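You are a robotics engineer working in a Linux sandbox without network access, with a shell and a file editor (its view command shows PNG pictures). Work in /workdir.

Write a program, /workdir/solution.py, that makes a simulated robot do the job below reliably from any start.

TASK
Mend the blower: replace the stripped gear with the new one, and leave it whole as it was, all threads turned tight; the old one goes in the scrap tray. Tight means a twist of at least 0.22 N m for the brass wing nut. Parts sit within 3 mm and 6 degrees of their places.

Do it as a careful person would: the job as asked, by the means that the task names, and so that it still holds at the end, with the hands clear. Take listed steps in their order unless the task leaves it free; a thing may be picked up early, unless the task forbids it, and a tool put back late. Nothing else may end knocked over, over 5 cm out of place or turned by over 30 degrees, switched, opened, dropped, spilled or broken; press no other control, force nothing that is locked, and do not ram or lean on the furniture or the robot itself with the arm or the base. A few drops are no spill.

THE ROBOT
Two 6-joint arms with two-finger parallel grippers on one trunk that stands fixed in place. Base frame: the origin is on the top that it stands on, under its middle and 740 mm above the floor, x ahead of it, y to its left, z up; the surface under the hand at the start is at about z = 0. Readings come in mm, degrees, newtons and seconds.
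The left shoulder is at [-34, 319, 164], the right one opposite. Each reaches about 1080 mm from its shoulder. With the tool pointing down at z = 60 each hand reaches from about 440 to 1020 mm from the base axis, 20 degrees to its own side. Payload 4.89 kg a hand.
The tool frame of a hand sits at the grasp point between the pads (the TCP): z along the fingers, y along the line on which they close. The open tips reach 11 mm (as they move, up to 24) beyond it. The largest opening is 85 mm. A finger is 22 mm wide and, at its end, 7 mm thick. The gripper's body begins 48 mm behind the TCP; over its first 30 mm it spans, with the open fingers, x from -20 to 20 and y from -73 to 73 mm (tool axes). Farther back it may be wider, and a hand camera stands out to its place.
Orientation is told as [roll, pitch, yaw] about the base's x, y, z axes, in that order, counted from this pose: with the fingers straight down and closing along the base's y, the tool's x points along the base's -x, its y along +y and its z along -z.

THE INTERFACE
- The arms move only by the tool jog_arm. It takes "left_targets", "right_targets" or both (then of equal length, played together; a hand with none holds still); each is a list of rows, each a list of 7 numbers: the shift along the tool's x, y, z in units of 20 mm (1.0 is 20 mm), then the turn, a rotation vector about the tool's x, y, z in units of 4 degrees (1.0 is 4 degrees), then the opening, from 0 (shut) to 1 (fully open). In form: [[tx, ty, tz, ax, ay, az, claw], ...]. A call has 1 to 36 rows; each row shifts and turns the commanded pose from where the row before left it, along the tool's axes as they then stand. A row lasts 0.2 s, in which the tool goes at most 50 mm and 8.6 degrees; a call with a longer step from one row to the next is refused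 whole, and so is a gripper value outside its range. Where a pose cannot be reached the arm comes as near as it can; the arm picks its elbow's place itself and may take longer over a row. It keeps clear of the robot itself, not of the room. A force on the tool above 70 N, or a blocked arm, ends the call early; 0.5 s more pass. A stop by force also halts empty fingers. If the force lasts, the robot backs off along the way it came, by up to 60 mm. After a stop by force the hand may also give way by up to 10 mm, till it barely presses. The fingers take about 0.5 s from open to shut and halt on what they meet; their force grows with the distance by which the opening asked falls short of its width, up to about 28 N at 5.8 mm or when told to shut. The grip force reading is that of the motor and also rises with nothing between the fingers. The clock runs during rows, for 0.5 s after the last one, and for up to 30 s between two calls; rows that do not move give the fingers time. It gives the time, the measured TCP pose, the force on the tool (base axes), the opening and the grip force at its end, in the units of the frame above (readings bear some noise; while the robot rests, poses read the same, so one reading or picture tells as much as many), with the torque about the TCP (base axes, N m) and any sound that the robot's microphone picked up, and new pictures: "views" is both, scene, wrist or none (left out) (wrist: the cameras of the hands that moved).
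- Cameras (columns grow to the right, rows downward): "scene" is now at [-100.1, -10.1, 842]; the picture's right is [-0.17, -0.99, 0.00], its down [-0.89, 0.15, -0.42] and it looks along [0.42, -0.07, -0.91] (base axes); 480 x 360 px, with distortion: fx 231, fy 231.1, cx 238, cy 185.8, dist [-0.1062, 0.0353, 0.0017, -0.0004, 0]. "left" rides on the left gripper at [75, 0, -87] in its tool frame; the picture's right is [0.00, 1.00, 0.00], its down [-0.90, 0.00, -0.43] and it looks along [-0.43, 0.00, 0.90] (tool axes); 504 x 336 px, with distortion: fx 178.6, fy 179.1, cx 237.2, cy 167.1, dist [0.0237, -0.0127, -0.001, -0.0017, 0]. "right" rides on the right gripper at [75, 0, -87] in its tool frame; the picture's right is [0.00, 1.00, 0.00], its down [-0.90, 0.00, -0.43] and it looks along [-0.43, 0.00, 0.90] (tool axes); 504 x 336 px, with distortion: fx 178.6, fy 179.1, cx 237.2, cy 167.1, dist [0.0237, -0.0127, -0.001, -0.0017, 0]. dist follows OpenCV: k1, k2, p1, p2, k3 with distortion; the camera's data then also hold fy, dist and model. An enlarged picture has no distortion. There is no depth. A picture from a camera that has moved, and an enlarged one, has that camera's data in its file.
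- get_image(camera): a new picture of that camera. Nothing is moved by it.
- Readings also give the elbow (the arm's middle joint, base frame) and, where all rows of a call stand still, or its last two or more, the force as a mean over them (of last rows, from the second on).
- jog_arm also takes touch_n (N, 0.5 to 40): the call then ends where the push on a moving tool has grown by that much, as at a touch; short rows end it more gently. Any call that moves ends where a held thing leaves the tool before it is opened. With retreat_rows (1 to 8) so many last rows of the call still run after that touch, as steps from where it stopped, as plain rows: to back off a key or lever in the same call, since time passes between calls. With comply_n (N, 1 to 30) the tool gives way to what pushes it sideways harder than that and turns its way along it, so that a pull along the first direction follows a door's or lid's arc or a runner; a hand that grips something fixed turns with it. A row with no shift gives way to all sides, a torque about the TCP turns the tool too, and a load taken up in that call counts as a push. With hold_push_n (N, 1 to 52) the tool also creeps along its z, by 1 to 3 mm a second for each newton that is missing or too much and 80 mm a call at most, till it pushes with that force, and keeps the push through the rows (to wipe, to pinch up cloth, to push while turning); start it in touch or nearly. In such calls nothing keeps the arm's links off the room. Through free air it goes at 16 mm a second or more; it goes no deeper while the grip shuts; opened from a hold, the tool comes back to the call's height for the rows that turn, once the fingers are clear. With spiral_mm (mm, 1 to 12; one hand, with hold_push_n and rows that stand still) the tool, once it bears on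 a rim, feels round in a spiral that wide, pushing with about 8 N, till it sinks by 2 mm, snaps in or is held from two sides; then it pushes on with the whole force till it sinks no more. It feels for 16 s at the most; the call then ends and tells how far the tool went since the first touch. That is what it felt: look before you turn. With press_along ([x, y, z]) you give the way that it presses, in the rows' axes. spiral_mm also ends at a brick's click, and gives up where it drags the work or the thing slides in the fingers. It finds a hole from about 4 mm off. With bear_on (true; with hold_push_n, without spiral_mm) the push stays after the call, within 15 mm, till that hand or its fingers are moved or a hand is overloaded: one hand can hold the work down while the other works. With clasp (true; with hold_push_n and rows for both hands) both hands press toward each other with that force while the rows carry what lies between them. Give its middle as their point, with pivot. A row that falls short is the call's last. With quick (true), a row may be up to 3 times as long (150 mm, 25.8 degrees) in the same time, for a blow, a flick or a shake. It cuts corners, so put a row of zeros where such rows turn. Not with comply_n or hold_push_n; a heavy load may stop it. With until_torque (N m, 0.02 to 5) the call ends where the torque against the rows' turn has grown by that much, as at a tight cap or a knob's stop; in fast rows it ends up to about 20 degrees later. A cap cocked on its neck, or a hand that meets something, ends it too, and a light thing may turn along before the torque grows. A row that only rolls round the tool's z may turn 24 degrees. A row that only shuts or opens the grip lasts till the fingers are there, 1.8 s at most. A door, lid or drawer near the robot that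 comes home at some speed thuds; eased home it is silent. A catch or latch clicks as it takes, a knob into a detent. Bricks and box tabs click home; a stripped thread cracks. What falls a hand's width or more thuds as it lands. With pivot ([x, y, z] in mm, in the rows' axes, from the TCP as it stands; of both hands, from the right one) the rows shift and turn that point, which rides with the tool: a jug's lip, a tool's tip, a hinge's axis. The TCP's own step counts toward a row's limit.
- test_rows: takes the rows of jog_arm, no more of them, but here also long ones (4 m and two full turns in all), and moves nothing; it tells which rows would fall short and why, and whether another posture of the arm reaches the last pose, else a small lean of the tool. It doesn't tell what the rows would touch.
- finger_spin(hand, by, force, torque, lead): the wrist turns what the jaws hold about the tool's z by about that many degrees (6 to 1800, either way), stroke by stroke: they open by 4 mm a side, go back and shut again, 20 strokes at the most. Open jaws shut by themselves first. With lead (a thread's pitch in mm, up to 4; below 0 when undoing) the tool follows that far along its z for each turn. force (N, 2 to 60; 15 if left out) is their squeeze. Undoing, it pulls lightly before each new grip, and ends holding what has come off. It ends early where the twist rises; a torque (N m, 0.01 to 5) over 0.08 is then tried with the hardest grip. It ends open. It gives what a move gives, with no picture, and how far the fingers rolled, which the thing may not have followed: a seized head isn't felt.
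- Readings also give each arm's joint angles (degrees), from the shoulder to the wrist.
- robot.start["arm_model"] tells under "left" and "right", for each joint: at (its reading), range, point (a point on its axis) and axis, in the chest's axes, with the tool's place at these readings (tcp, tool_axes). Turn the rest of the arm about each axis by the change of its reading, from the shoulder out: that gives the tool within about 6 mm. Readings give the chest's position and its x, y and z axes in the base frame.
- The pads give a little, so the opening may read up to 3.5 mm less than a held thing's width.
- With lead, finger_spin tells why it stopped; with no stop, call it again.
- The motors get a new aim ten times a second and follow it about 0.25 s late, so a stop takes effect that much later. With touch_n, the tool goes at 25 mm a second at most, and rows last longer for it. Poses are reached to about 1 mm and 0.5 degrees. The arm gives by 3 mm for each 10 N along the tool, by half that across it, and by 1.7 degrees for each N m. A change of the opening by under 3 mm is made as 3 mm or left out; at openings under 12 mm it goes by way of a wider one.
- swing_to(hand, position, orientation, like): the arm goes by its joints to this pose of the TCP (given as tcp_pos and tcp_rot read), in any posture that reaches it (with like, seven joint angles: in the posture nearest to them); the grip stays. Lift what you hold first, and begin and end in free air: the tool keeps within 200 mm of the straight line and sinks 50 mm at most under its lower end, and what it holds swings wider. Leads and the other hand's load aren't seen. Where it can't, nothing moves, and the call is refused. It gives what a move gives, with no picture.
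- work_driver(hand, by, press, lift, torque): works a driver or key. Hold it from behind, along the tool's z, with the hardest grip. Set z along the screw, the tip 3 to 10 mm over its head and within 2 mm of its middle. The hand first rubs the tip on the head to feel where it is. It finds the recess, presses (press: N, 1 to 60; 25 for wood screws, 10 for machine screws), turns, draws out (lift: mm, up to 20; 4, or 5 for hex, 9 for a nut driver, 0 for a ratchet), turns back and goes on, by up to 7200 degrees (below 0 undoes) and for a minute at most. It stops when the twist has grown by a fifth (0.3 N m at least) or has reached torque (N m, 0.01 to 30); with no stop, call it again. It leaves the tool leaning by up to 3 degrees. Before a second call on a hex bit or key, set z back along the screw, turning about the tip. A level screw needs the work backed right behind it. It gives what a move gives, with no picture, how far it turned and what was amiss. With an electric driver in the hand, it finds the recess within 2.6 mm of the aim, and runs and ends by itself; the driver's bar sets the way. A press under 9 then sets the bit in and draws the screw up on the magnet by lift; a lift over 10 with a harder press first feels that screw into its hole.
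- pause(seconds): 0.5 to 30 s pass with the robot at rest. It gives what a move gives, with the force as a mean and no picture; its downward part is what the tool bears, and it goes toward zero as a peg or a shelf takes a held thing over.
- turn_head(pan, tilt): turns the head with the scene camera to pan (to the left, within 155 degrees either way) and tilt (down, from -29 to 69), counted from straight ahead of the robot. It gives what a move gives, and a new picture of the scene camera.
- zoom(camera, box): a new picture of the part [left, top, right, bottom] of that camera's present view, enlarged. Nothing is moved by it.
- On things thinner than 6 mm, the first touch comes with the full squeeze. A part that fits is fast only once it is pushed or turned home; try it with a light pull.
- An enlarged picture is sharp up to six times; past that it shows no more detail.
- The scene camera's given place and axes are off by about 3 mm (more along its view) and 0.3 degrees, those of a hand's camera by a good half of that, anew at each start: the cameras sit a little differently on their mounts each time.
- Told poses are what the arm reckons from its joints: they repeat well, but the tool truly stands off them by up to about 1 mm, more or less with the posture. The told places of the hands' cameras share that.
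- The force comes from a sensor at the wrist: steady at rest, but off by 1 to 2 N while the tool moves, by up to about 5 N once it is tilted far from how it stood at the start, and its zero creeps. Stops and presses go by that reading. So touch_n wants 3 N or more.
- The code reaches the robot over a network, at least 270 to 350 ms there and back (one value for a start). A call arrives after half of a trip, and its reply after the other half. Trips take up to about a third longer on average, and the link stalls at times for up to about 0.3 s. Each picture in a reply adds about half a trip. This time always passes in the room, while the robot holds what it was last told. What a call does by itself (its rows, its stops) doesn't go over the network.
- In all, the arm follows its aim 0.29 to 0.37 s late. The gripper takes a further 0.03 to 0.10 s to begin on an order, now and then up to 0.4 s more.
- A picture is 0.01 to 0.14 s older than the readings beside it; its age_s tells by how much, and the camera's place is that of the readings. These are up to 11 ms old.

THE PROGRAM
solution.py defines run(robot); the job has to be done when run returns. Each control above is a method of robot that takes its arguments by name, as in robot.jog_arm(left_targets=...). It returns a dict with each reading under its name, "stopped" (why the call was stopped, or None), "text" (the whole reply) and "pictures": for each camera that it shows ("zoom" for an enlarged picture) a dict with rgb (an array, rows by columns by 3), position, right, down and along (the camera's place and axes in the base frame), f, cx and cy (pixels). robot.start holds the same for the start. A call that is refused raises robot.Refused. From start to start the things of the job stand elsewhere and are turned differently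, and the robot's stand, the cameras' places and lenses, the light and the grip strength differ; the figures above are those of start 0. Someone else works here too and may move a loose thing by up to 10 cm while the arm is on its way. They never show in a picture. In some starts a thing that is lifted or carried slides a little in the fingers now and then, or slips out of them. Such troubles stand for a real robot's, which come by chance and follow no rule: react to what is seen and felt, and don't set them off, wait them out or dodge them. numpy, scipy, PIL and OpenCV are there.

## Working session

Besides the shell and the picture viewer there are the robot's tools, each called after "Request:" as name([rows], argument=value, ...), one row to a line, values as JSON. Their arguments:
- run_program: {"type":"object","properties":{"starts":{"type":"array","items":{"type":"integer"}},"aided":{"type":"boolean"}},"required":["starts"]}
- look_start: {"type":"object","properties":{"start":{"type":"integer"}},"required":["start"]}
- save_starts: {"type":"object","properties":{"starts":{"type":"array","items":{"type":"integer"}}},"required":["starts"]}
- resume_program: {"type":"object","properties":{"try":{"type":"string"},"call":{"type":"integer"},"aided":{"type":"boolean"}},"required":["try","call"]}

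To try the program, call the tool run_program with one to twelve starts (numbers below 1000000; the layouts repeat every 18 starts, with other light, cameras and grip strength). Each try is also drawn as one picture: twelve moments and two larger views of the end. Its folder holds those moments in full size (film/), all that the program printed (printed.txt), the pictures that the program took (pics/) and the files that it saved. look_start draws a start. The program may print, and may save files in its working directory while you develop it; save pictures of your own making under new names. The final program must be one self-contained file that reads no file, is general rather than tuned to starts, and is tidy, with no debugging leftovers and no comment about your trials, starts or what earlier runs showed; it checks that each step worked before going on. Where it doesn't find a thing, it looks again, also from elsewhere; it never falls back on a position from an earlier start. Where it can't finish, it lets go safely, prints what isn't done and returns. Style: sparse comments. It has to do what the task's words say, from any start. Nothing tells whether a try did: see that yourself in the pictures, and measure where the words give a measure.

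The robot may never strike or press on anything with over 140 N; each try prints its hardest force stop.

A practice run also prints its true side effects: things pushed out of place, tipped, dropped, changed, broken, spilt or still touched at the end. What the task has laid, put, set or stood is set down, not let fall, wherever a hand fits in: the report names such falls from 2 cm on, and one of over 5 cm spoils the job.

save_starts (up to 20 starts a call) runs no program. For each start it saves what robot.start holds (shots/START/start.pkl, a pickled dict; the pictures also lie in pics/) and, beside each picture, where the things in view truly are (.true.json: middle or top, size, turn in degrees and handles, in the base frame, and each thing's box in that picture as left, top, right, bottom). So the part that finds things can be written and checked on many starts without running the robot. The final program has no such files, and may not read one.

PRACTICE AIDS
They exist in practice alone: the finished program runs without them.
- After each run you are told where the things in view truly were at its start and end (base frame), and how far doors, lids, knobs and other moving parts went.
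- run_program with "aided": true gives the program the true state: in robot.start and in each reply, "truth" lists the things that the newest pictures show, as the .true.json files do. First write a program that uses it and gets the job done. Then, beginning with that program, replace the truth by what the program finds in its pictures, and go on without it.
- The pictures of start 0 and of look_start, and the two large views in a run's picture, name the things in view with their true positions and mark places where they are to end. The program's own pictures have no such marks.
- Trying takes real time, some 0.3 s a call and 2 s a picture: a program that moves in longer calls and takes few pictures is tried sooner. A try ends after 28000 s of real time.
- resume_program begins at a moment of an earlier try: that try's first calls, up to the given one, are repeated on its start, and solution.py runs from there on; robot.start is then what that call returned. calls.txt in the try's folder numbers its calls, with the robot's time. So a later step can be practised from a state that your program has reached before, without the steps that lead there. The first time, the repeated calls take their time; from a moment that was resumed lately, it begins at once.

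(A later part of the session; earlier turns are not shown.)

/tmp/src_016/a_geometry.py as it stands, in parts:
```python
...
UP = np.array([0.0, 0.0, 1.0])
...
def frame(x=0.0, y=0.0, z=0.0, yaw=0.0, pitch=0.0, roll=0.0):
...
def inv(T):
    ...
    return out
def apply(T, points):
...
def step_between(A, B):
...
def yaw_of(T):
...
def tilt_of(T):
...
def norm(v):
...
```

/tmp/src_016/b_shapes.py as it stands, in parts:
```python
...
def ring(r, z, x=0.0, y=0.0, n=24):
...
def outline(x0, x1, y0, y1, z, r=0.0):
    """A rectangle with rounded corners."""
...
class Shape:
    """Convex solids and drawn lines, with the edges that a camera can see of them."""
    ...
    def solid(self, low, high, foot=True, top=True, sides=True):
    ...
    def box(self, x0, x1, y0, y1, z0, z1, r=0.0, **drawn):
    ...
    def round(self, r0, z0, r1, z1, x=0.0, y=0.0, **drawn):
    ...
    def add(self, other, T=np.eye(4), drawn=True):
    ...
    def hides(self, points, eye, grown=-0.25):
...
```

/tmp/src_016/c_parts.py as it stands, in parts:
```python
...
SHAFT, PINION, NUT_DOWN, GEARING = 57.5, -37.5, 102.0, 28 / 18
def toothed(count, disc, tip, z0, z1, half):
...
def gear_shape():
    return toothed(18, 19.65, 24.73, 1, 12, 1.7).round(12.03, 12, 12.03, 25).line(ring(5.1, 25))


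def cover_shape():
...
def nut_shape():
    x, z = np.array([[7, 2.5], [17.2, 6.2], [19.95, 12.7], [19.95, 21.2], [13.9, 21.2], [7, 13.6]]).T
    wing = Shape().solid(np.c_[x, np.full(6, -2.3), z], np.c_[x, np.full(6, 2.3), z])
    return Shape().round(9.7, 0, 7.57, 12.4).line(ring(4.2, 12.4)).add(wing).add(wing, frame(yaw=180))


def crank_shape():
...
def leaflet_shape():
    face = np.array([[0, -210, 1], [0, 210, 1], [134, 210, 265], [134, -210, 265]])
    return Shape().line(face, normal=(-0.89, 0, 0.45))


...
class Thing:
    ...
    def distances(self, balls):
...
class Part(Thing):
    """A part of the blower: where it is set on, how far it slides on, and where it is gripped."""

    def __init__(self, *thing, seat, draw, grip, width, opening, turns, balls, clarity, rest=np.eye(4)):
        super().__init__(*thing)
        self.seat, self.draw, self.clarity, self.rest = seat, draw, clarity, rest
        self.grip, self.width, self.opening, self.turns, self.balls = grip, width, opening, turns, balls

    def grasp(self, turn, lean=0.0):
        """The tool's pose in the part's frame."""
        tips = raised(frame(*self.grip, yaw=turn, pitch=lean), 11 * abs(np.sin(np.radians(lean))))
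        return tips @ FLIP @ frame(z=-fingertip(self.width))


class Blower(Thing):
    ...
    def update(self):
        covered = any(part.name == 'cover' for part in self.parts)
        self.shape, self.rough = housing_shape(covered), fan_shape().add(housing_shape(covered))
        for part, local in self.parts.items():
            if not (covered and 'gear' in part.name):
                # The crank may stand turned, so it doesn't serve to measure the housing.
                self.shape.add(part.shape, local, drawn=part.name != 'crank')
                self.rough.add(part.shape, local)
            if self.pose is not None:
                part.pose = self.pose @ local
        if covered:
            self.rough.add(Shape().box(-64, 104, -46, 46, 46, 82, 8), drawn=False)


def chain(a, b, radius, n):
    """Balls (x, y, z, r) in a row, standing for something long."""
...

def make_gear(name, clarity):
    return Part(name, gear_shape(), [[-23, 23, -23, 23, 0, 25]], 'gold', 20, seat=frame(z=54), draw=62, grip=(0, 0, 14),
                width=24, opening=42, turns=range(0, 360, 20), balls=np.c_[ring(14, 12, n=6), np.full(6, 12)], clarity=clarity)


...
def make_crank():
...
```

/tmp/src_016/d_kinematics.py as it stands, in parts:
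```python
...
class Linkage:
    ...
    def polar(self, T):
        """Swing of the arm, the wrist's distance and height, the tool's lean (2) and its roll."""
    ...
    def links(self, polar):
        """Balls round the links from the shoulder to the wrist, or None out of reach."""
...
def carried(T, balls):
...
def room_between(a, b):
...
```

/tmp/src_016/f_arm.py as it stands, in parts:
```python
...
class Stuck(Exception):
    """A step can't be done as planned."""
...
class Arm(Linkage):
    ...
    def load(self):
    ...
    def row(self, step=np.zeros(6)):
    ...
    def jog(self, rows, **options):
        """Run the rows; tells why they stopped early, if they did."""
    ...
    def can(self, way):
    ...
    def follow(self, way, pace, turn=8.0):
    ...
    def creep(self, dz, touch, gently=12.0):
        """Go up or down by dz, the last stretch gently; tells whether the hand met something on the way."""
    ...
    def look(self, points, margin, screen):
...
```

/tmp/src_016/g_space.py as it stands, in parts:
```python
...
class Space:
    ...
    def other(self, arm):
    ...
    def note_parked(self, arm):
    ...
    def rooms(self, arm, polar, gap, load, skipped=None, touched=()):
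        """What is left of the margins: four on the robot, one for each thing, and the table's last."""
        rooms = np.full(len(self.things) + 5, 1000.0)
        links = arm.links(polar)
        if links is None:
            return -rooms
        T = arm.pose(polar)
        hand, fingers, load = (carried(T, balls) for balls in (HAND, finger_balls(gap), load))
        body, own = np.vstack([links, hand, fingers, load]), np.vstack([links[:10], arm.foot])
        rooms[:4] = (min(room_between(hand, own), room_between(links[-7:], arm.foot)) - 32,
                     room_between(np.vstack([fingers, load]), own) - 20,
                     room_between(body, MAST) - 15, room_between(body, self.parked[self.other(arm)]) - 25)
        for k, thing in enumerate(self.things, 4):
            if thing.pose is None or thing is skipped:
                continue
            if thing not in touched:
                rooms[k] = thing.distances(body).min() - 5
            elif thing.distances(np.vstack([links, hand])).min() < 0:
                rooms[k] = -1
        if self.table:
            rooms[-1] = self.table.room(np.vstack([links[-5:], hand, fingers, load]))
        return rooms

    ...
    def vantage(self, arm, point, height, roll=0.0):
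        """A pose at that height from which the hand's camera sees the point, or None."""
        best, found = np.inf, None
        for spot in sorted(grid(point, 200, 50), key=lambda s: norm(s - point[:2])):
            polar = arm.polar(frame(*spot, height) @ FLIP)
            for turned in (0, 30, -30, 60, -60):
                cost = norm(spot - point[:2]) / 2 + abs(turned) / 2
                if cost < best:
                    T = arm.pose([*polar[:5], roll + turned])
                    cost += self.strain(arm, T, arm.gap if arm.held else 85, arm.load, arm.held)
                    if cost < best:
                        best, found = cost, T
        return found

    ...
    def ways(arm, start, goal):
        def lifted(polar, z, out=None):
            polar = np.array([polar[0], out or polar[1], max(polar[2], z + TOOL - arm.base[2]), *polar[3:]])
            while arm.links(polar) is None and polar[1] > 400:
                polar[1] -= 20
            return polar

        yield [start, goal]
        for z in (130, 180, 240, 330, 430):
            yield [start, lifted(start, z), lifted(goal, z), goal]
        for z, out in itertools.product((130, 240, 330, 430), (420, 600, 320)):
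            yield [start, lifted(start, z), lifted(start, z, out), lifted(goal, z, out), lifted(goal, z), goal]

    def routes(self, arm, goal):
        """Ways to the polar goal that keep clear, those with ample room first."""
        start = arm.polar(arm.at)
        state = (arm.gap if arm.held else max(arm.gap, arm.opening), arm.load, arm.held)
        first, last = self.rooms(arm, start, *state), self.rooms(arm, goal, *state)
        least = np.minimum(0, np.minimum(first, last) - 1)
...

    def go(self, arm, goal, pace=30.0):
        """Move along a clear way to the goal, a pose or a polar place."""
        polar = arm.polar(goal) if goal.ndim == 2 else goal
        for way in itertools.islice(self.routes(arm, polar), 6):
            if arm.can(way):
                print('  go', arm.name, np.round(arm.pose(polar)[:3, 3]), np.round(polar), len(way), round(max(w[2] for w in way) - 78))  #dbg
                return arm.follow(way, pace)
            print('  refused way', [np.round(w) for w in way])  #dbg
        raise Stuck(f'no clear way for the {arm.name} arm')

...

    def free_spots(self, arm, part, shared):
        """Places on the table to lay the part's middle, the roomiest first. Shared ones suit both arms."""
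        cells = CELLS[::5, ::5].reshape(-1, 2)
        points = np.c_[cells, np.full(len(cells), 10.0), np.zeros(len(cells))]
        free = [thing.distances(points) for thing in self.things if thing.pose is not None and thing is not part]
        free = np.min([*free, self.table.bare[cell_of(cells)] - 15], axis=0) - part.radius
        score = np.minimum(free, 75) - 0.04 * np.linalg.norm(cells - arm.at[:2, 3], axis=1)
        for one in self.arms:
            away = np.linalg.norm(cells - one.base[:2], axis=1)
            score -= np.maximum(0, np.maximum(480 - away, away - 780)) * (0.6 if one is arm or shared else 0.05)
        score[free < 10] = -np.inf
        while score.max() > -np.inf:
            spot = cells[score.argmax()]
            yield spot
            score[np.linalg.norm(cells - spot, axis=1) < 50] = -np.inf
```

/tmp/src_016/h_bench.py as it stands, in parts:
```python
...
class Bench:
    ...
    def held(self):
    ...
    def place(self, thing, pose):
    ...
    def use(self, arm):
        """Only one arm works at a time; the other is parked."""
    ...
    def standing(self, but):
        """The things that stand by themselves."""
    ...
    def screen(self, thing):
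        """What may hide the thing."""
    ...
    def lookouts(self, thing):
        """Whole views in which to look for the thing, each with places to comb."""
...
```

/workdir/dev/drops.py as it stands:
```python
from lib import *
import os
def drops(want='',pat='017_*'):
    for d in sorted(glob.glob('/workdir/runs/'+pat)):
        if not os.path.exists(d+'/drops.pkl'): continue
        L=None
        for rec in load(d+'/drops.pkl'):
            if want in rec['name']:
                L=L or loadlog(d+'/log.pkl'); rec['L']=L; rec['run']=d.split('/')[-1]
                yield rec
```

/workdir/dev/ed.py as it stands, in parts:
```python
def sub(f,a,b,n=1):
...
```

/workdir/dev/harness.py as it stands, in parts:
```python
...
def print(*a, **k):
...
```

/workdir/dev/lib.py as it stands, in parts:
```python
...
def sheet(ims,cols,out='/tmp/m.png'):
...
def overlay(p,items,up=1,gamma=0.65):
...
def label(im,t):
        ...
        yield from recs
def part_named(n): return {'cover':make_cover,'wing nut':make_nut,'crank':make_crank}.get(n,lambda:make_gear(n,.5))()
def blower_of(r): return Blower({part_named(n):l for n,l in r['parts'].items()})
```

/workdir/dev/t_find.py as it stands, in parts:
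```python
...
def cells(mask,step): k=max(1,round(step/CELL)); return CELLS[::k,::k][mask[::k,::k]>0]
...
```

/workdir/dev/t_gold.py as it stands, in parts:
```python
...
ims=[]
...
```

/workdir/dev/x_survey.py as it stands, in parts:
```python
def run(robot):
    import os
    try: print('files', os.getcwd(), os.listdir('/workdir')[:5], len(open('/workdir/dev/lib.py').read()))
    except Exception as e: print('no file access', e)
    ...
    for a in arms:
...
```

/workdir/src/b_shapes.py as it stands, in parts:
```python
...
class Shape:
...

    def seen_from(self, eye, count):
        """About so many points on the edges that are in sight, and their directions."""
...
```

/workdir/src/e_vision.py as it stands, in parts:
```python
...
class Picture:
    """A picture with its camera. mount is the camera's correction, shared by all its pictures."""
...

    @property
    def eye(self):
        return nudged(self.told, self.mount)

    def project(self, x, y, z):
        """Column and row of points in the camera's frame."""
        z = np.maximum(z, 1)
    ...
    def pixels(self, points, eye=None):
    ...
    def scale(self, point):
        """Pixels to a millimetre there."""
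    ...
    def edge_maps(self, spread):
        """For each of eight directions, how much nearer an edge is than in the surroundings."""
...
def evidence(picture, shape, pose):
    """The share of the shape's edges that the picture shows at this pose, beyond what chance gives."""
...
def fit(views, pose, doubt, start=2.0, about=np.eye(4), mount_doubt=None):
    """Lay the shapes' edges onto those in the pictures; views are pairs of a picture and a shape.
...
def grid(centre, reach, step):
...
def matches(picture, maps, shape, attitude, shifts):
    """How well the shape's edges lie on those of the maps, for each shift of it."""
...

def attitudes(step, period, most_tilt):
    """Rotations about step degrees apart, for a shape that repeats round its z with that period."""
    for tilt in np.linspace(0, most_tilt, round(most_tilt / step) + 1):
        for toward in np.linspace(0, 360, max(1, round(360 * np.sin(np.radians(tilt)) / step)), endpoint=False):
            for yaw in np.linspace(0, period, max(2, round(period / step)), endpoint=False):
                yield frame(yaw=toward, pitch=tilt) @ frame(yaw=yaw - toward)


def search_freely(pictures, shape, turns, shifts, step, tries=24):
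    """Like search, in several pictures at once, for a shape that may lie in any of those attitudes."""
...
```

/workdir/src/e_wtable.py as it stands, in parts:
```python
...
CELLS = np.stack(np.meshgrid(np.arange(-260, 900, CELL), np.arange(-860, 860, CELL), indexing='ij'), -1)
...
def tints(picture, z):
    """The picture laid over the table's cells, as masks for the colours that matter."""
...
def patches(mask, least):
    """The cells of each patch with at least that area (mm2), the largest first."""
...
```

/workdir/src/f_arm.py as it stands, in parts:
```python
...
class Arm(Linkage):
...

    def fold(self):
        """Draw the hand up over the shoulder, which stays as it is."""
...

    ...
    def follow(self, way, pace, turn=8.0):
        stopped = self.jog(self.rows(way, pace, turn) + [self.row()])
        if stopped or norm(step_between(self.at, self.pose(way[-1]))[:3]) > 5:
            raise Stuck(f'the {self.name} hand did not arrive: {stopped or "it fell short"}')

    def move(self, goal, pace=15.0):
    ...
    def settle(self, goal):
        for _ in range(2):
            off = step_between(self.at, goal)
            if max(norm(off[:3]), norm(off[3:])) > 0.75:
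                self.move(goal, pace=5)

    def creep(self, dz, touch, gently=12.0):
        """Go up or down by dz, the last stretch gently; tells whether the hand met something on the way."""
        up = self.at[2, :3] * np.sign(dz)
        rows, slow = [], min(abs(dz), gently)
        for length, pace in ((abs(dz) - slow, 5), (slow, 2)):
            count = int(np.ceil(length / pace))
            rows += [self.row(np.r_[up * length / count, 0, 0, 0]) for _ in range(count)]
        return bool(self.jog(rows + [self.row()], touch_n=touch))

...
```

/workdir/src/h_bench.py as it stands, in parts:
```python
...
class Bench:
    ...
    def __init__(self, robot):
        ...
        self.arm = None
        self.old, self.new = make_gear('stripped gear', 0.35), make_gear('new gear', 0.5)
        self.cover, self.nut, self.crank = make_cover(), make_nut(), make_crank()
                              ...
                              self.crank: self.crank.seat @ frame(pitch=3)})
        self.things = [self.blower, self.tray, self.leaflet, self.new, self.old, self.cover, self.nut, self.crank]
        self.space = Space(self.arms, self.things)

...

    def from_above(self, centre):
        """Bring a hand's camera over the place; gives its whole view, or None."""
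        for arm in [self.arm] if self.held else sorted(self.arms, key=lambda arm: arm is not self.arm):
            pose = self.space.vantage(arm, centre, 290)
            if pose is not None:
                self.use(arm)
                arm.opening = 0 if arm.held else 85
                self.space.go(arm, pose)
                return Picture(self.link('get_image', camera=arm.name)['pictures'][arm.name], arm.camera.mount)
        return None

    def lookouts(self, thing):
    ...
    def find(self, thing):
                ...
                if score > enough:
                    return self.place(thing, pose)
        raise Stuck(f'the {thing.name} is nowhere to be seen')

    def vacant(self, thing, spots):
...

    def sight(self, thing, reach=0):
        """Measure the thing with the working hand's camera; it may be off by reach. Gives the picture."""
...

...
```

View /tmp/m2.png

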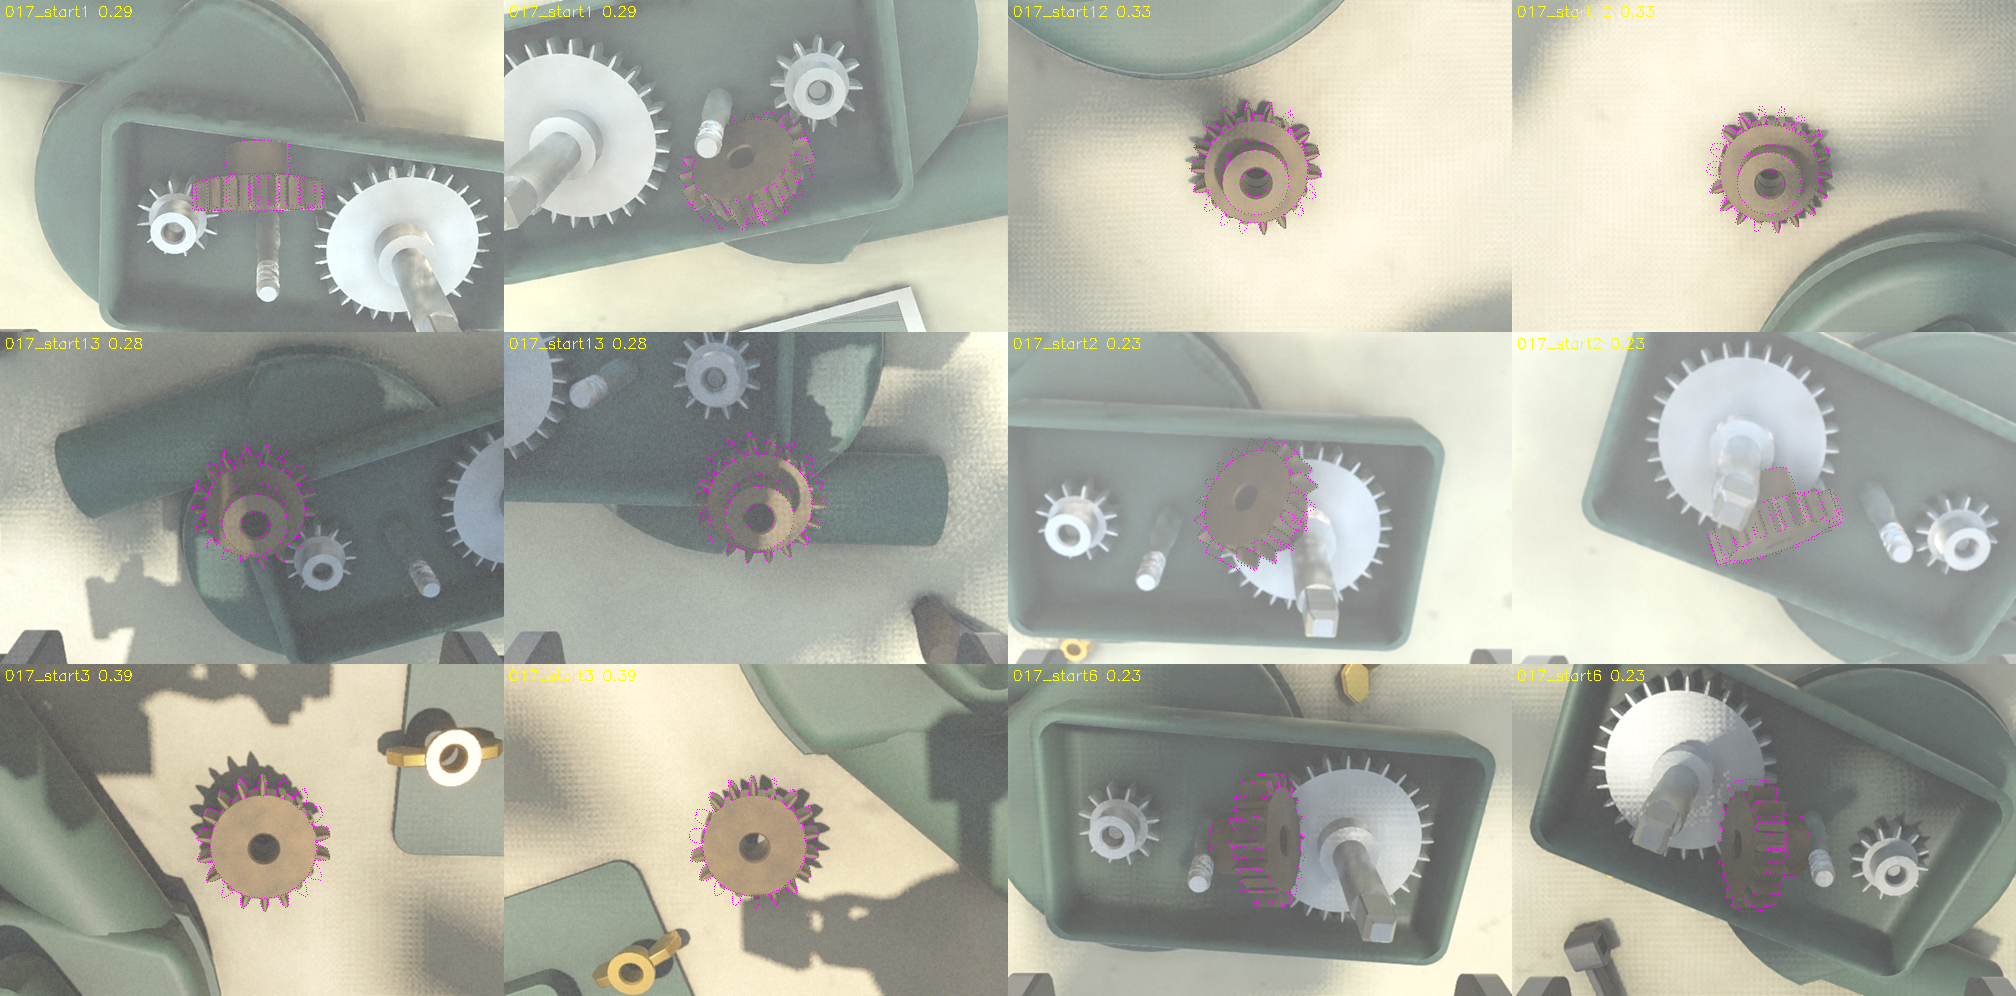

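View /tmp/m.png

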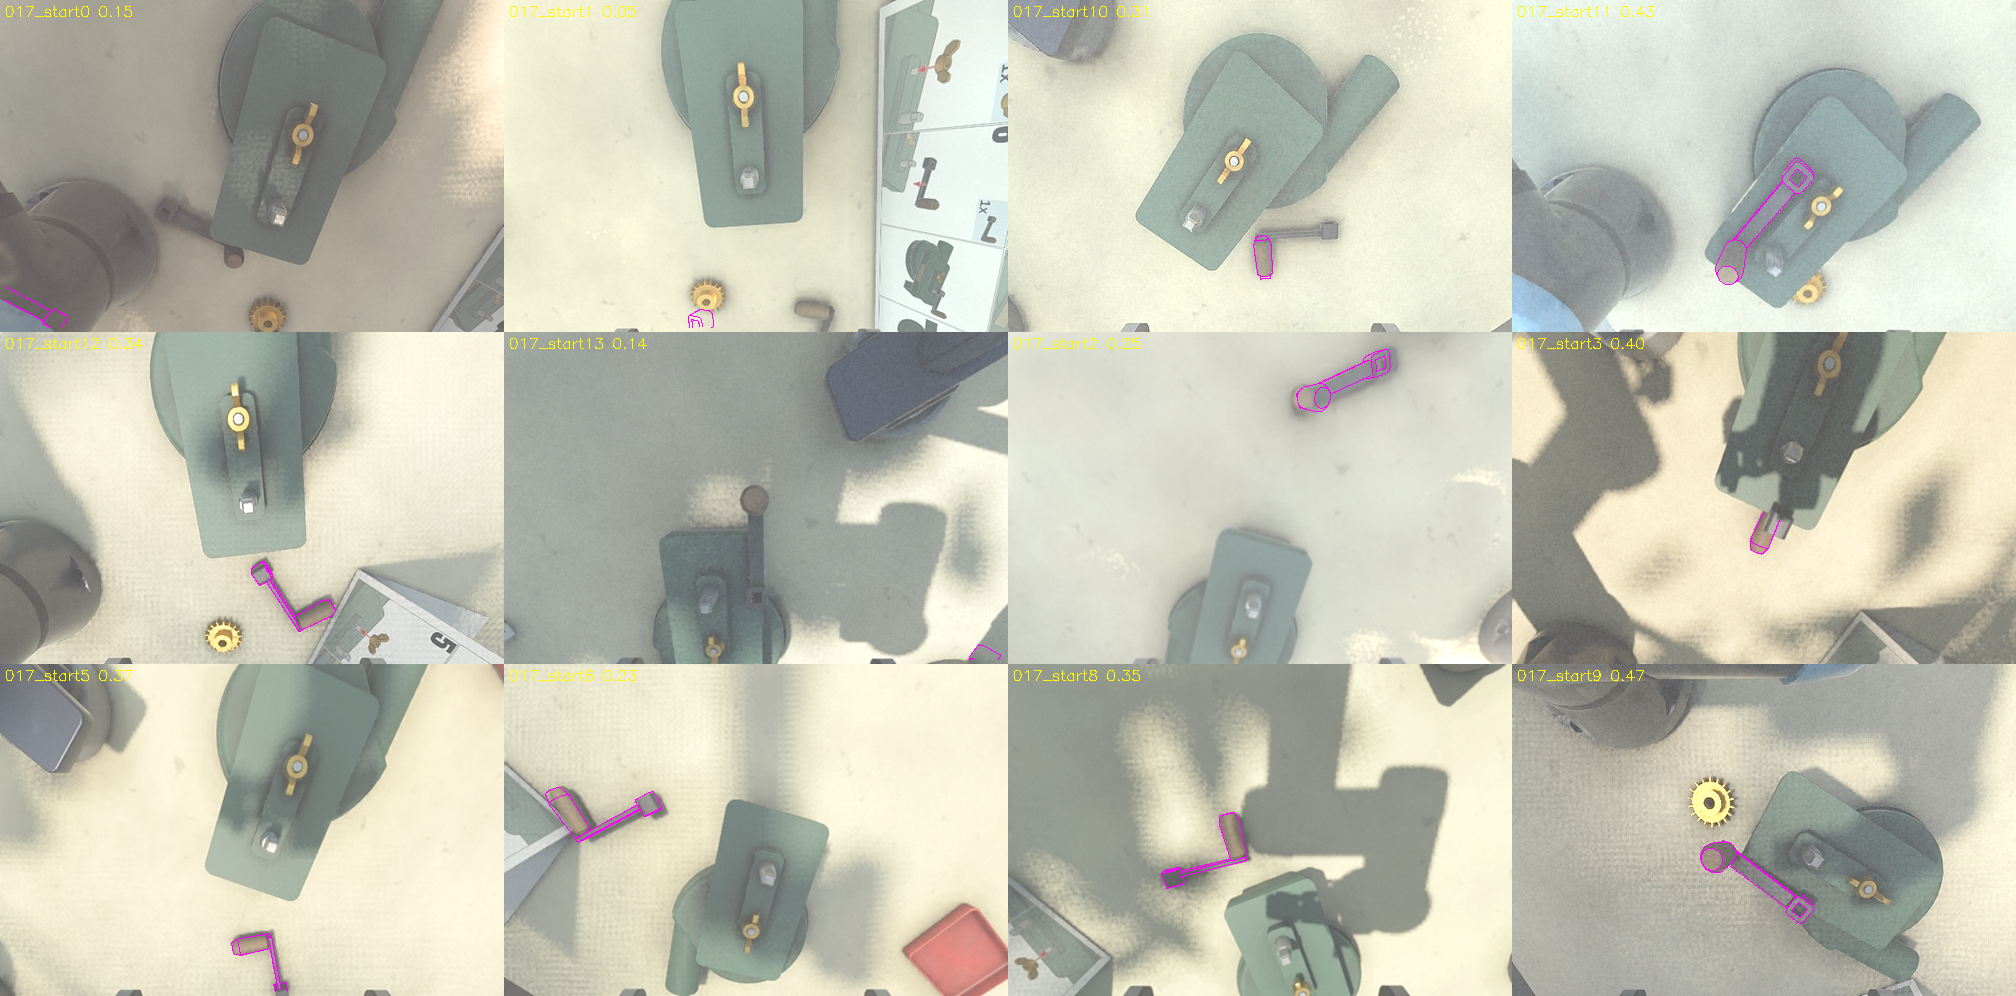

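```bash
cd /workdir/dev; cat > v.py <<'EOF'
from drops import *
P=load('fallen_crank.pkl'); ims=[]
for rec in drops('crank'):
    if rec['run'][9:] not in ('8','12','5','10'): continue
    part=make_crank()
    for n,at,gap in rec['views'][1:]:
        p=Picture(rec['L'][n][2]['pictures']['zoom'],rec['mount'])
        c=p.pixels(apply(P[rec['run']],[45,0,25])).astype(int)
        im=overlay(p,[(part.shape,P[rec['run']])] if rec['run'][9:]!='10' else [],up=3)
        im=cv2.getRectSubPix(im,(480,480),tuple(map(float,c*3)))
        ims.append(label(im,rec['run']))
sheet(ims,4)
EOF
python v.py
```

```text
(no output)
```

View /tmp/m.png

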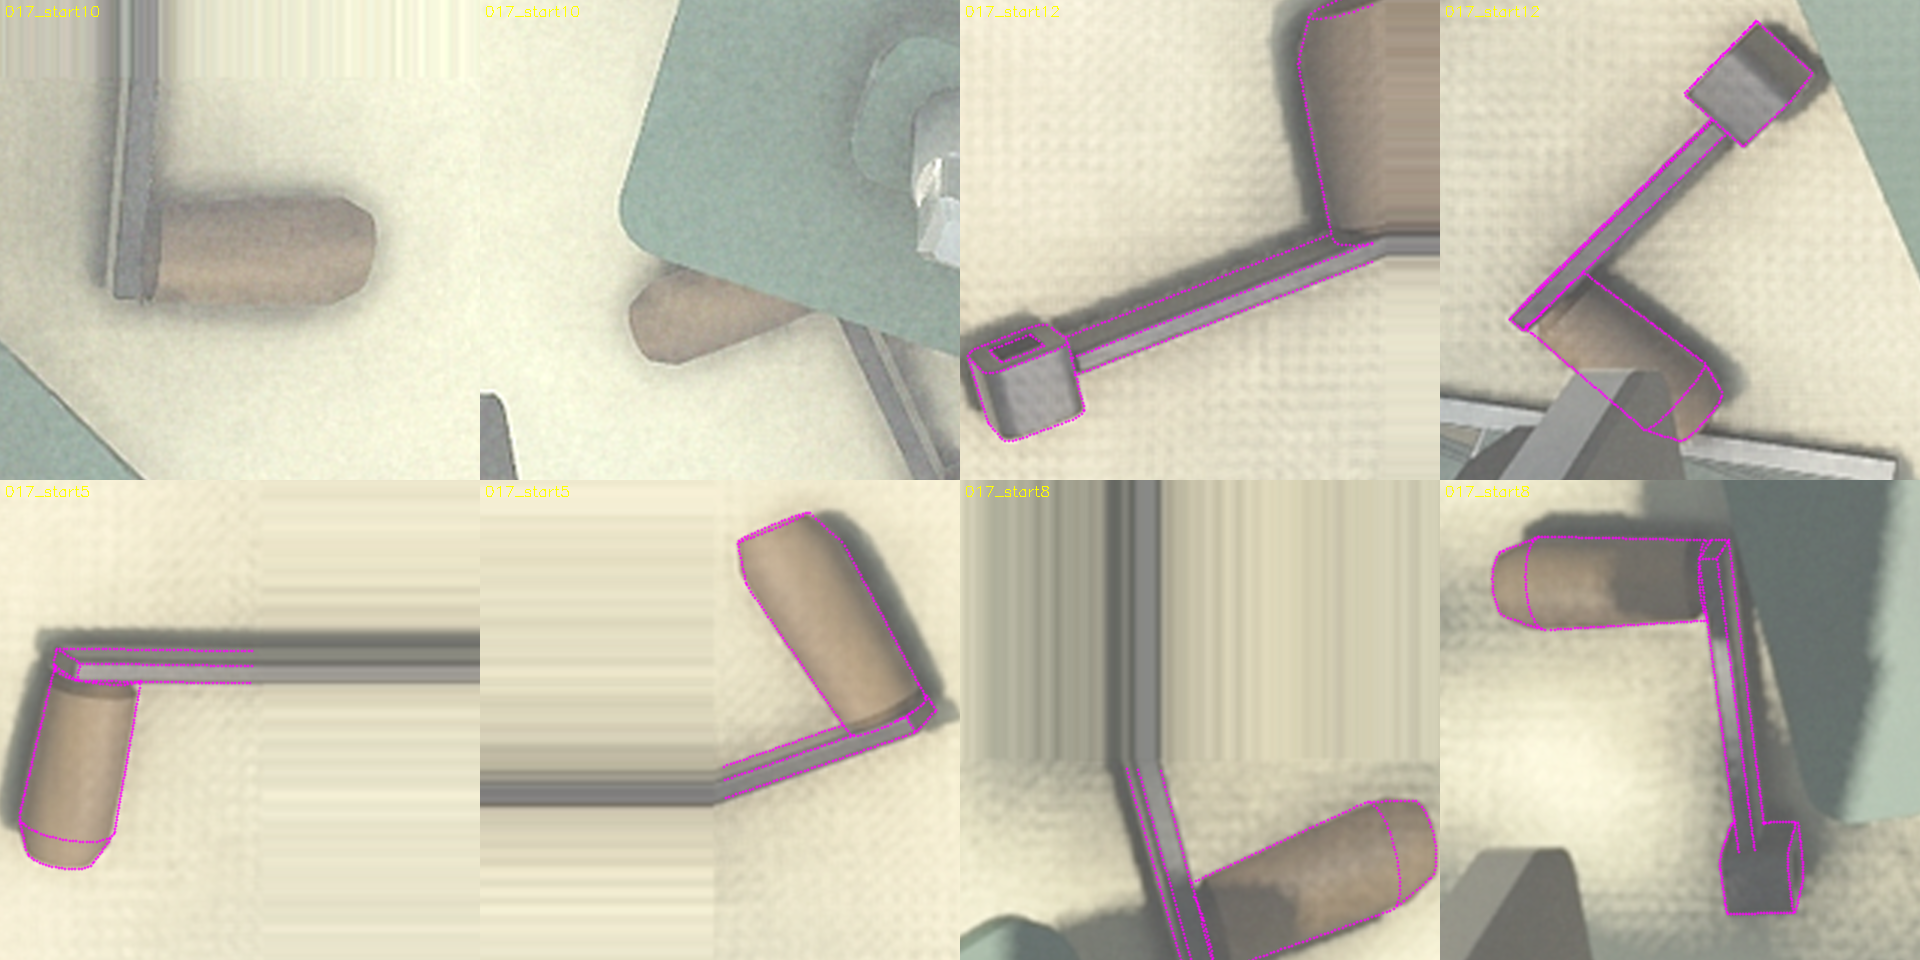

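```bash
cd /workdir && python - <<'EOF'
import sys; sys.path.insert(0,'dev')
from ed import sub
# ---- shapes
sub('b_', '''    def seen_from(self''', '''    def heights(self, spots):
        """How high the solids reach over those spots."""
        top = np.zeros(len(spots))
        for planes in self.solids:
            under = planes[:, 2] < -1e-6
            levels = (planes[:, 3] - spots @ planes[:, :2].T) / np.where(under, planes[:, 2], np.maximum(planes[:, 2], 1e-6))
            roof = levels[:, ~under].min(1)
            top = np.where(roof > levels[:, under].max(1), np.maximum(top, roof), top)
        return top

    def dots(self, apart):
        """Points along all edges."""
        return np.vstack([np.linspace(e[:3], e[3:6], int(norm(e[3:6] - e[:3]) / apart) + 1, endpoint=False) for e in self.edges])

    def seen_from(self''')
# ---- parts
sub('c_', '''    return toothed(18, 19.65, 24.73, 1, 12, 1.7).round(12.03, 12, 12.03, 25).line(ring(5.1, 25))
''', '''    shape = toothed(18, 19.65, 24.73, 1, 12, 1.7).round(12.03, 12, 12.03, 25).line(ring(5.1, 25))
    return shape.line(ring(5.1, 1), -UP).line(ring(19.65, 1), -UP)
''')
sub('c_', '''    return Shape().round(9.7, 0, 7.57, 12.4).line(ring(4.2, 12.4)).add(wing).add(wing, frame(yaw=180))
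''', '''    hub = Shape().round(9.7, 0, 7.57, 12.4).line(ring(4.2, 12.4)).line(ring(4.2, 0), -UP)
    return hub.add(wing).add(wing, frame(yaw=180))
''')
sub('c_', '''    return Shape().line(face, normal=(-0.89, 0, 0.45))
''', '''    stand = Shape().solid(outline(1, 195, -209, 209, 0), outline(135, 140, -209, 209, 264))
    return Shape().line(face, normal=(-0.89, 0, 0.45)).add(stand, drawn=False)
''')
sub('c_', '''    """A part of the blower: where it is set on, how far it slides on, and where it is gripped."""

    def __init__(self, *thing, seat, draw, grip, width, opening, turns, balls, clarity, rest=np.eye(4)):
        super().__init__(*thing)
        self.seat, self.draw, self.clarity, self.rest = seat, draw, clarity, rest
        self.grip, self.width, self.opening, self.turns, self.balls = grip, width, opening, turns, balls
''', '''    """A part of the blower.

    seat, draw: where it is set on, and how far it slides on. grip, width, opening, turns: how it is held when upright.
    sites: where it may be pinched when astray; the first is the middle of its colour, give or take spread.
    clarity: the evidence that a good picture of it gives.
    """

    def __init__(self, *thing, seat, draw, grip, width, opening, turns, balls, sites, tumbles, clarity, spread=14,
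                 rest=np.eye(4)):
        super().__init__(*thing)
        self.seat, self.draw, self.clarity, self.rest = seat, draw, clarity, rest
        self.grip, self.width, self.opening, self.turns, self.balls = grip, width, opening, turns, balls
        self.sites, self.tumbles, self.spread = np.array(sites, float), tumbles, spread
        self.astray = False
''')
sub('c_', '''        if covered:
            self.rough.add(Shape().box(-64, 104, -46, 46, 46, 82, 8), drawn=False)
''', '''        inside = Shape().box(-64, 104, -46, 46, 46, 82 if covered else 53, 8)
        self.rough.add(inside.round(37, 53, 37, 65.5, SHAFT).round(17, 53, 17, 65.5, PINION), drawn=False)
''')
s=open('src/c_parts.py').read()
a=s.index('def make_gear(')
s=s[:a]+'''def make_gear(name, colour, clarity):
    return Part(name, gear_shape(), [[-23, 23, -23, 23, 0, 25]], colour, 20, seat=frame(z=54), draw=62,
                grip=(0, 0, 14), width=24, opening=42, turns=range(0, 360, 20),
                balls=np.c_[ring(14, 12, n=6), np.full(6, 12)],
                sites=[(0, 0, 7), (0, 0, 18)], tumbles=attitudes(13, 20, 180), clarity=clarity)


def make_cover():
    return Part('cover', cover_shape(), [[-66, 106, -48, 48, 0, 4], [-17, 73, -13, 13, 4, 20]], 'green', 360,
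                seat=frame(z=82), draw=59, grip=(24, 0, 6.5), width=26, opening=47, turns=(0, 180),
                balls=np.vstack([chain([-52, y, 8], [92, y, 8], 18, 6) for y in (-32, 32)]),
                sites=[(22, 0, 12), (5, 0, 12), (42, 0, 12)], tumbles=attitudes(9, 360, 45), clarity=0.65, spread=50)


def make_nut():
    return Part('wing nut', nut_shape(), [[-21, 21, -9, 9, 0, 21]], 'gold', 180, seat=frame(z=110), draw=6,
                grip=(0, 0, 4.5), width=41.6, opening=52, turns=(90, 270), balls=chain([-12, 0, 11], [12, 0, 11], 11, 2),
                sites=[(0, 0, 8), (0, 0, 16)], tumbles=attitudes(22, 180, 180), clarity=0.65)


def make_crank():
    return Part('crank', crank_shape(), [[-10, 92, -10, 10, 0, 18], [72, 95, -12, 12, 0, 62]], 'brown', 360,
                seat=frame(SHAFT, 0, 124.7), draw=16, grip=(0, 0, 2.5), width=19.9, opening=44, turns=(0, 180),
                balls=np.vstack([chain([0, 0, 11], [84, 0, 11], 12, 6), chain([84, 0, 30], [84, 0, 52], 13, 2)]),
                sites=[(83.4, 0, 38), (45, 0, 11), (0, 0, 9)], tumbles=attitudes(15, 360, 180), clarity=0.65,
                rest=frame(z=0.8, pitch=5.3))
'''
open('src/c_parts.py','w').write(s)
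s=open('src/e_vision.py').read()
a=s.index('def attitudes(')
s=s[:a]+'''def search_freely(pictures, shape, turns, shifts, step):
    """Like search, in several pictures at once, for a shape that may lie in any of those attitudes."""
    maps = [picture.edge_maps(max(1.2, 0.6 * step * picture.scale(shifts.mean(0)))) for picture in pictures]
    leads = []
    for attitude in turns:
        above = shifts[shifts[:, 2] + apply(attitude, shape.corners)[:, 2].min() > -2 * step]
        if len(above):
            scores = sum(matches(picture, one, shape, attitude, above) for picture, one in zip(pictures, maps))
            leads.append((scores.max(), frame(*above[scores.argmax()]) @ attitude))
    views, about = [(picture, shape) for picture in pictures], frame(*shape.corners.mean(0))
    found = []
    for _, pose in sorted(leads, key=lambda lead: -lead[0])[:24]:
        for start in (step, step / 2):
            pose = fit(views, pose, [5, 5, 5, 10, 10, 10], start, about)
        sunk = apply(pose, shape.corners)[:, 2].min() < -5
        found.append((0.0 if sunk else np.mean([evidence(picture, shape, pose) for picture in pictures]), pose))
    print('    ranks', np.round([f[0] for f in found], 2))  #dbg
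    return max(found, key=lambda f: f[0])[::-1]
'''
open('src/e_vision.py','w').write(s)
open('src/a_geometry.py','a').write('''

def attitudes(step, period, most_tilt):
    """Rotations about step degrees apart, for a shape that repeats round its z with that period."""
    return [frame(yaw=toward, pitch=tilt) @ frame(yaw=yaw - toward)
            for tilt in np.linspace(0, most_tilt, round(most_tilt / step) + 1)
            for toward in np.linspace(0, 360, max(1, round(360 * np.sin(np.radians(tilt)) / step)), endpoint=False)
            for yaw in np.linspace(0, period, max(2, round(period / step)), endpoint=False)]
''')
sub('h_', "make_gear('stripped gear', 0.35), make_gear('new gear', 0.5)", "make_gear('stripped gear', 'brown', 0.35), make_gear('new gear', 'gold', 0.5)")
s=open('dev/lib.py').read().replace("make_gear(n,.5)","make_gear(n,'gold' if 'new' in n else 'brown',.5 if 'new' in n else .35)"); open('dev/lib.py','w').write(s)

# ---- arm
sub('f_', '''        stopped = self.jog(self.rows(way, pace, turn) + [self.row()])
        if stopped or norm(step_between(self.at, self.pose(way[-1]))[:3]) > 5:
            raise Stuck(f'the {self.name} hand did not arrive: {stopped or "it fell short"}')
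''', '''        for _ in range(2):
            stopped = self.jog(self.rows(way, pace, turn) + [self.row()])
            off = norm(step_between(self.at, self.pose(way[-1]))[:3])
            if stopped or off > 25:
                break
            if off < 5:
                return
            way = [self.polar(self.at), way[-1]]
        raise Stuck(f'the {self.name} hand did not arrive: {stopped or "it fell short"}')
''')
sub('f_', '''    def creep(self, dz, touch, gently=12.0):
        """Go up or down by dz, the last stretch gently; tells whether the hand met something on the way."""
        up = self.at[2, :3] * np.sign(dz)
        rows, slow = [], min(abs(dz), gently)
        for length, pace in ((abs(dz) - slow, 5), (slow, 2)):
            count = int(np.ceil(length / pace))
            rows += [self.row(np.r_[up * length / count, 0, 0, 0]) for _ in range(count)]
''', '''    def creep(self, by, touch, gently=12.0, way=UP):
        """Go that far along the way, the last stretch gently; tells whether the hand met something."""
        ahead = way @ self.at[:3, :3] * np.sign(by)
        rows, slow = [], min(abs(by), gently)
        for length, pace in ((abs(by) - slow, 5), (slow, 2)):
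            count = int(np.ceil(length / pace))
            rows += [self.row(np.r_[ahead * length / count, 0, 0, 0]) for _ in range(count)]
''')
sub('f_', '''    def fold(self):''', '''    @property
    def state(self):
        """What the hand is like on its way: the gap, the load and the part held."""
        return self.gap if self.held else max(self.gap, self.opening), self.load, self.held

    def fold(self):''')

# ---- space
sub('g_', '''        rooms[:4] = (min(room_between(hand, own), room_between(links[-7:], arm.foot)) - 32,
''', '''        floor = min((balls[:, 2] - balls[:, 3]).min() for balls in (links, hand))
        rooms[:4] = (min(room_between(hand, own) - 32, room_between(links[-7:], arm.foot) - 32, floor - 5),
''')
sub('g_', '''                    if cost < best:
                        best, found = cost, T
''', '''                    if cost < best and self.passable(arm, arm.at, T, arm.state):
                        best, found = cost, T
''')
sub('g_', '''        for z, out in itertools.product((130, 240, 330, 430), (420, 600, 320)):
            yield [start, lifted(start, z), lifted(start, z, out), lifted(goal, z, out), lifted(goal, z), goal]

    def routes(self, arm, goal):
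        """Ways to the polar goal that keep clear, those with ample room first."""
        start = arm.polar(arm.at)
        state = (arm.gap if arm.held else max(arm.gap, arm.opening), arm.load, arm.held)
''', '''        for z, out in [*itertools.product((130, 240, 330, 430), (420, 600, 320)), (560, 250), (685, 100)]:
            rise = min(z, 330)
            yield [start, lifted(start, rise), lifted(start, z, out), lifted(goal, z, out), lifted(goal, rise), goal]
        for z, (first, last) in itertools.product((180, 240, 330, 430), ((0, 0.7), (0.3, 1), (0.3, 0.7))):
            yield [start, *(lifted(start + (goal - start) * share, z) for share in (first, last)), goal]

    def routes(self, arm, start, goal, state):
        """Ways between polar places that keep clear, those with ample room first."""
''')
s=open('src/g_space.py').read()
a=s.index('    def go(self'); b=s.index('    def free_spots(')
s=s[:a]+'''    def passable(self, arm, start, goal, state):
        return next(self.routes(arm, arm.polar(start), arm.polar(goal), state), None) is not None

    def go(self, arm, goal, pace=30.0):
        """Move to the pose along a clear way."""
        for way in itertools.islice(self.routes(arm, arm.polar(arm.at), arm.polar(goal), arm.state), 6):
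            if arm.can(way):
                print('  go', arm.name, np.round(goal[:3, 3]), np.round(way[-1]), len(way), round(max(w[2] for w in way) - 78))  #dbg
                return arm.follow(way, pace)
            print('  refused way', [np.round(w) for w in way])  #dbg
        raise Stuck(f'no clear way for the {arm.name} arm')

    def park(self, arm):
        start = arm.polar(arm.at)
        for swing in (arm.PARK[0], (arm.PARK[0] + start[0]) / 2, start[0]):
            goal = np.r_[swing, arm.PARK[1:]]
            if norm(goal - start) < 12:
                break
            if self.passable(arm, arm.at, arm.pose(goal), arm.state):
                self.go(arm, arm.pose(goal), pace=45)
                break
        else:
            raise Stuck(f'no clear way to park the {arm.name} arm')
        self.note_parked(arm)

'''+s[b:]
s=s.replace("""        score[free < 10] = -np.inf
""","""        score -= 0.5 * np.maximum(0, 120 - cells[:, 0])
        score[free < min(10, 70 - part.radius)] = -np.inf
""")
open('src/g_space.py','w').write(s)

# ---- bench
sub('h_', '''        self.things = [self.blower, self.tray, self.leaflet, self.new, self.old, self.cover, self.nut, self.crank]
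''', '''        self.parts = [self.new, self.old, self.cover, self.nut, self.crank]
        self.things = [self.blower, self.tray, self.leaflet, *self.parts]
''')
sub('h_', '''    def from_above(self, centre):
        """Bring a hand's camera over the place; gives its whole view, or None."""
        for arm in [self.arm] if self.held else sorted(self.arms, key=lambda arm: arm is not self.arm):
            pose = self.space.vantage(arm, centre, 290)
            if pose is not None:
                self.use(arm)
                arm.opening = 0 if arm.held else 85
                self.space.go(arm, pose)
                return Picture(self.link('get_image', camera=arm.name)['pictures'][arm.name], arm.camera.mount)
        return None
''', '''    def hover(self, centre, height, roll=0.0):
        """Bring a hand's camera over the place; tells whether that could be done."""
        for arm in [self.arm] if self.held else sorted(self.arms, key=lambda arm: arm is not self.arm):
            arm.opening = 0 if arm.held else 85
            pose = self.space.vantage(arm, centre, height, roll)
            if pose is not None:
                self.use(arm)
                self.space.go(arm, pose)
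                return True
        return False

    def from_above(self, centre):
        """A hand camera's whole view from over the place, or None."""
        if not self.hover(centre, 290):
            return None
        return Picture(self.link('get_image', camera=self.arm.name)['pictures'][self.arm.name], self.arm.camera.mount)
''')
sub('h_', '''            self.place(thing, pose)
        arm.calibrated = True
''', '''            self.place(thing, pose)
            arm.calibrated = True
''')
sub('h_', '''    def sight(self, thing, reach=0):''', '''    def sight_lines(self, view, part):
        """Lines (a point on the table and the camera's place) along which the view shows the part's colour."""
        known = Shape()
        for thing in [*self.standing(part), *self.blower.parts]:
            if thing is not self.tray and (thing is not self.blower or part is self.cover):
                known.add(self.blower.rough if thing is self.blower else thing.shape, thing.pose, drawn=False)
        eye = view.eye[:3, 3]
        mask = tints(view, 0)[part.colour] & (self.space.table.within > -40)
        mask[mask] = ~known.hides(np.c_[CELLS[mask], np.zeros(mask.sum())], eye, grown=6)
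        feet = [np.r_[CELLS[patch].mean(0), 0] for patch in patches(mask, part.spread ** 2 / 2.5)[:4]]
        return [(foot, eye) for foot in sorted(feet, key=lambda foot: norm(foot - part.pose[:3, 3]))]

    def inspect(self, part, foot, eye):
        """Look from two sides for the part, lying anyhow along that line. Gives its pose and the evidence."""
        step = max(3, part.spread / 7)
        line = foot + np.outer(np.arange(5, 150, 1.5 * step), (eye - foot) / eye[2])
        line = line[(line[:, 2] < 60) | (self.blower.distances(np.c_[line, np.zeros(len(line))]) < 60)]
        reach = part.spread + np.linalg.norm(part.shape.corners - part.sites[0], axis=1).max()
        area = np.vstack([ring(reach, z, x, y, n=8) for x, y, z in line[[0, -1]]])
        pictures = []
        for roll in (-80, 80):
            if self.hover(line.mean(0), line[-1, 2] + 50 + 0.6 * reach, roll):
                pictures.append(self.arm.look(area, 0, self.screen(part)))
        if not pictures:
            return part.pose, 0.0
        shifts = np.array([[*spot, point[2]] for point in line for spot in grid(point, part.spread, step)])
        return search_freely(pictures, part.shape, [T @ frame(*-part.sites[0]) for T in part.tumbles], shifts, step)

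    def find_part(self, part):
        """Look for a part that has fallen or was moved; it may lie in any attitude, on the table or on other things."""
        self.blower.parts.pop(part, None)
        self.blower.update()
        last = np.r_[apply(part.pose, part.sites[0])[:2], 0]
        best, found, tried = 0.0, None, []
        for count, (view, _) in enumerate(self.lookouts(part)):
            for foot, eye in [*(self.sight_lines(view, part) if view else ()), (last, last + 1000 * UP)]:
                if best < 0.55 * part.clarity and all(norm(foot - other) > part.spread for other in tried):
                    tried.append(foot)
                    pose, score = self.inspect(part, foot, eye)
                    print('inspect', part.name, np.round(foot), '->', np.round(apply(pose, part.middle)), 'tilt', round(tilt_of(pose)), round(score, 2))  #dbg
                    if score > best:
                        best, found = score, pose
            if best > max(0.55 - 0.07 * count, 0.33) * part.clarity:
                return self.file(part, found)
        raise Stuck(f'the {part.name} is nowhere to be seen')

    def file(self, part, pose):
        """Note whether the part sits on the blower, stands free on the table or lies astray."""
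        local, flat = inv(self.blower.pose) @ pose, pose @ inv(part.rest)
        off = step_between(part.seat, local)
        seated = (norm(off[:2]) < 2.5 and (-10 if part is self.nut else -3) < off[2] < 3 and tilt_of(local) < 6
                  and (part.period < 360 or abs(off[5]) < 10))
        free = min(other.distances(carried(pose, part.balls)).min() for other in self.standing(part)) > 0
        stands = free and abs(flat[2, 3]) < 4 and tilt_of(flat) < 7
        part.astray = not (seated or stands)
        print('file', part.name, 'seated', seated, 'stands', stands, 'free', free, np.round(off))  #dbg
        if seated:
            self.blower.parts[part] = frame(*part.seat[:2, 3], local[2, 3] if part is self.nut else part.seat[2, 3], yaw_of(local))
        self.place(part, frame(*flat[:2, 3], 0, yaw_of(flat)) @ part.rest if stands else pose)

    def sight(self, thing, reach=0):''')
EOF
```

```text
(no output)
```

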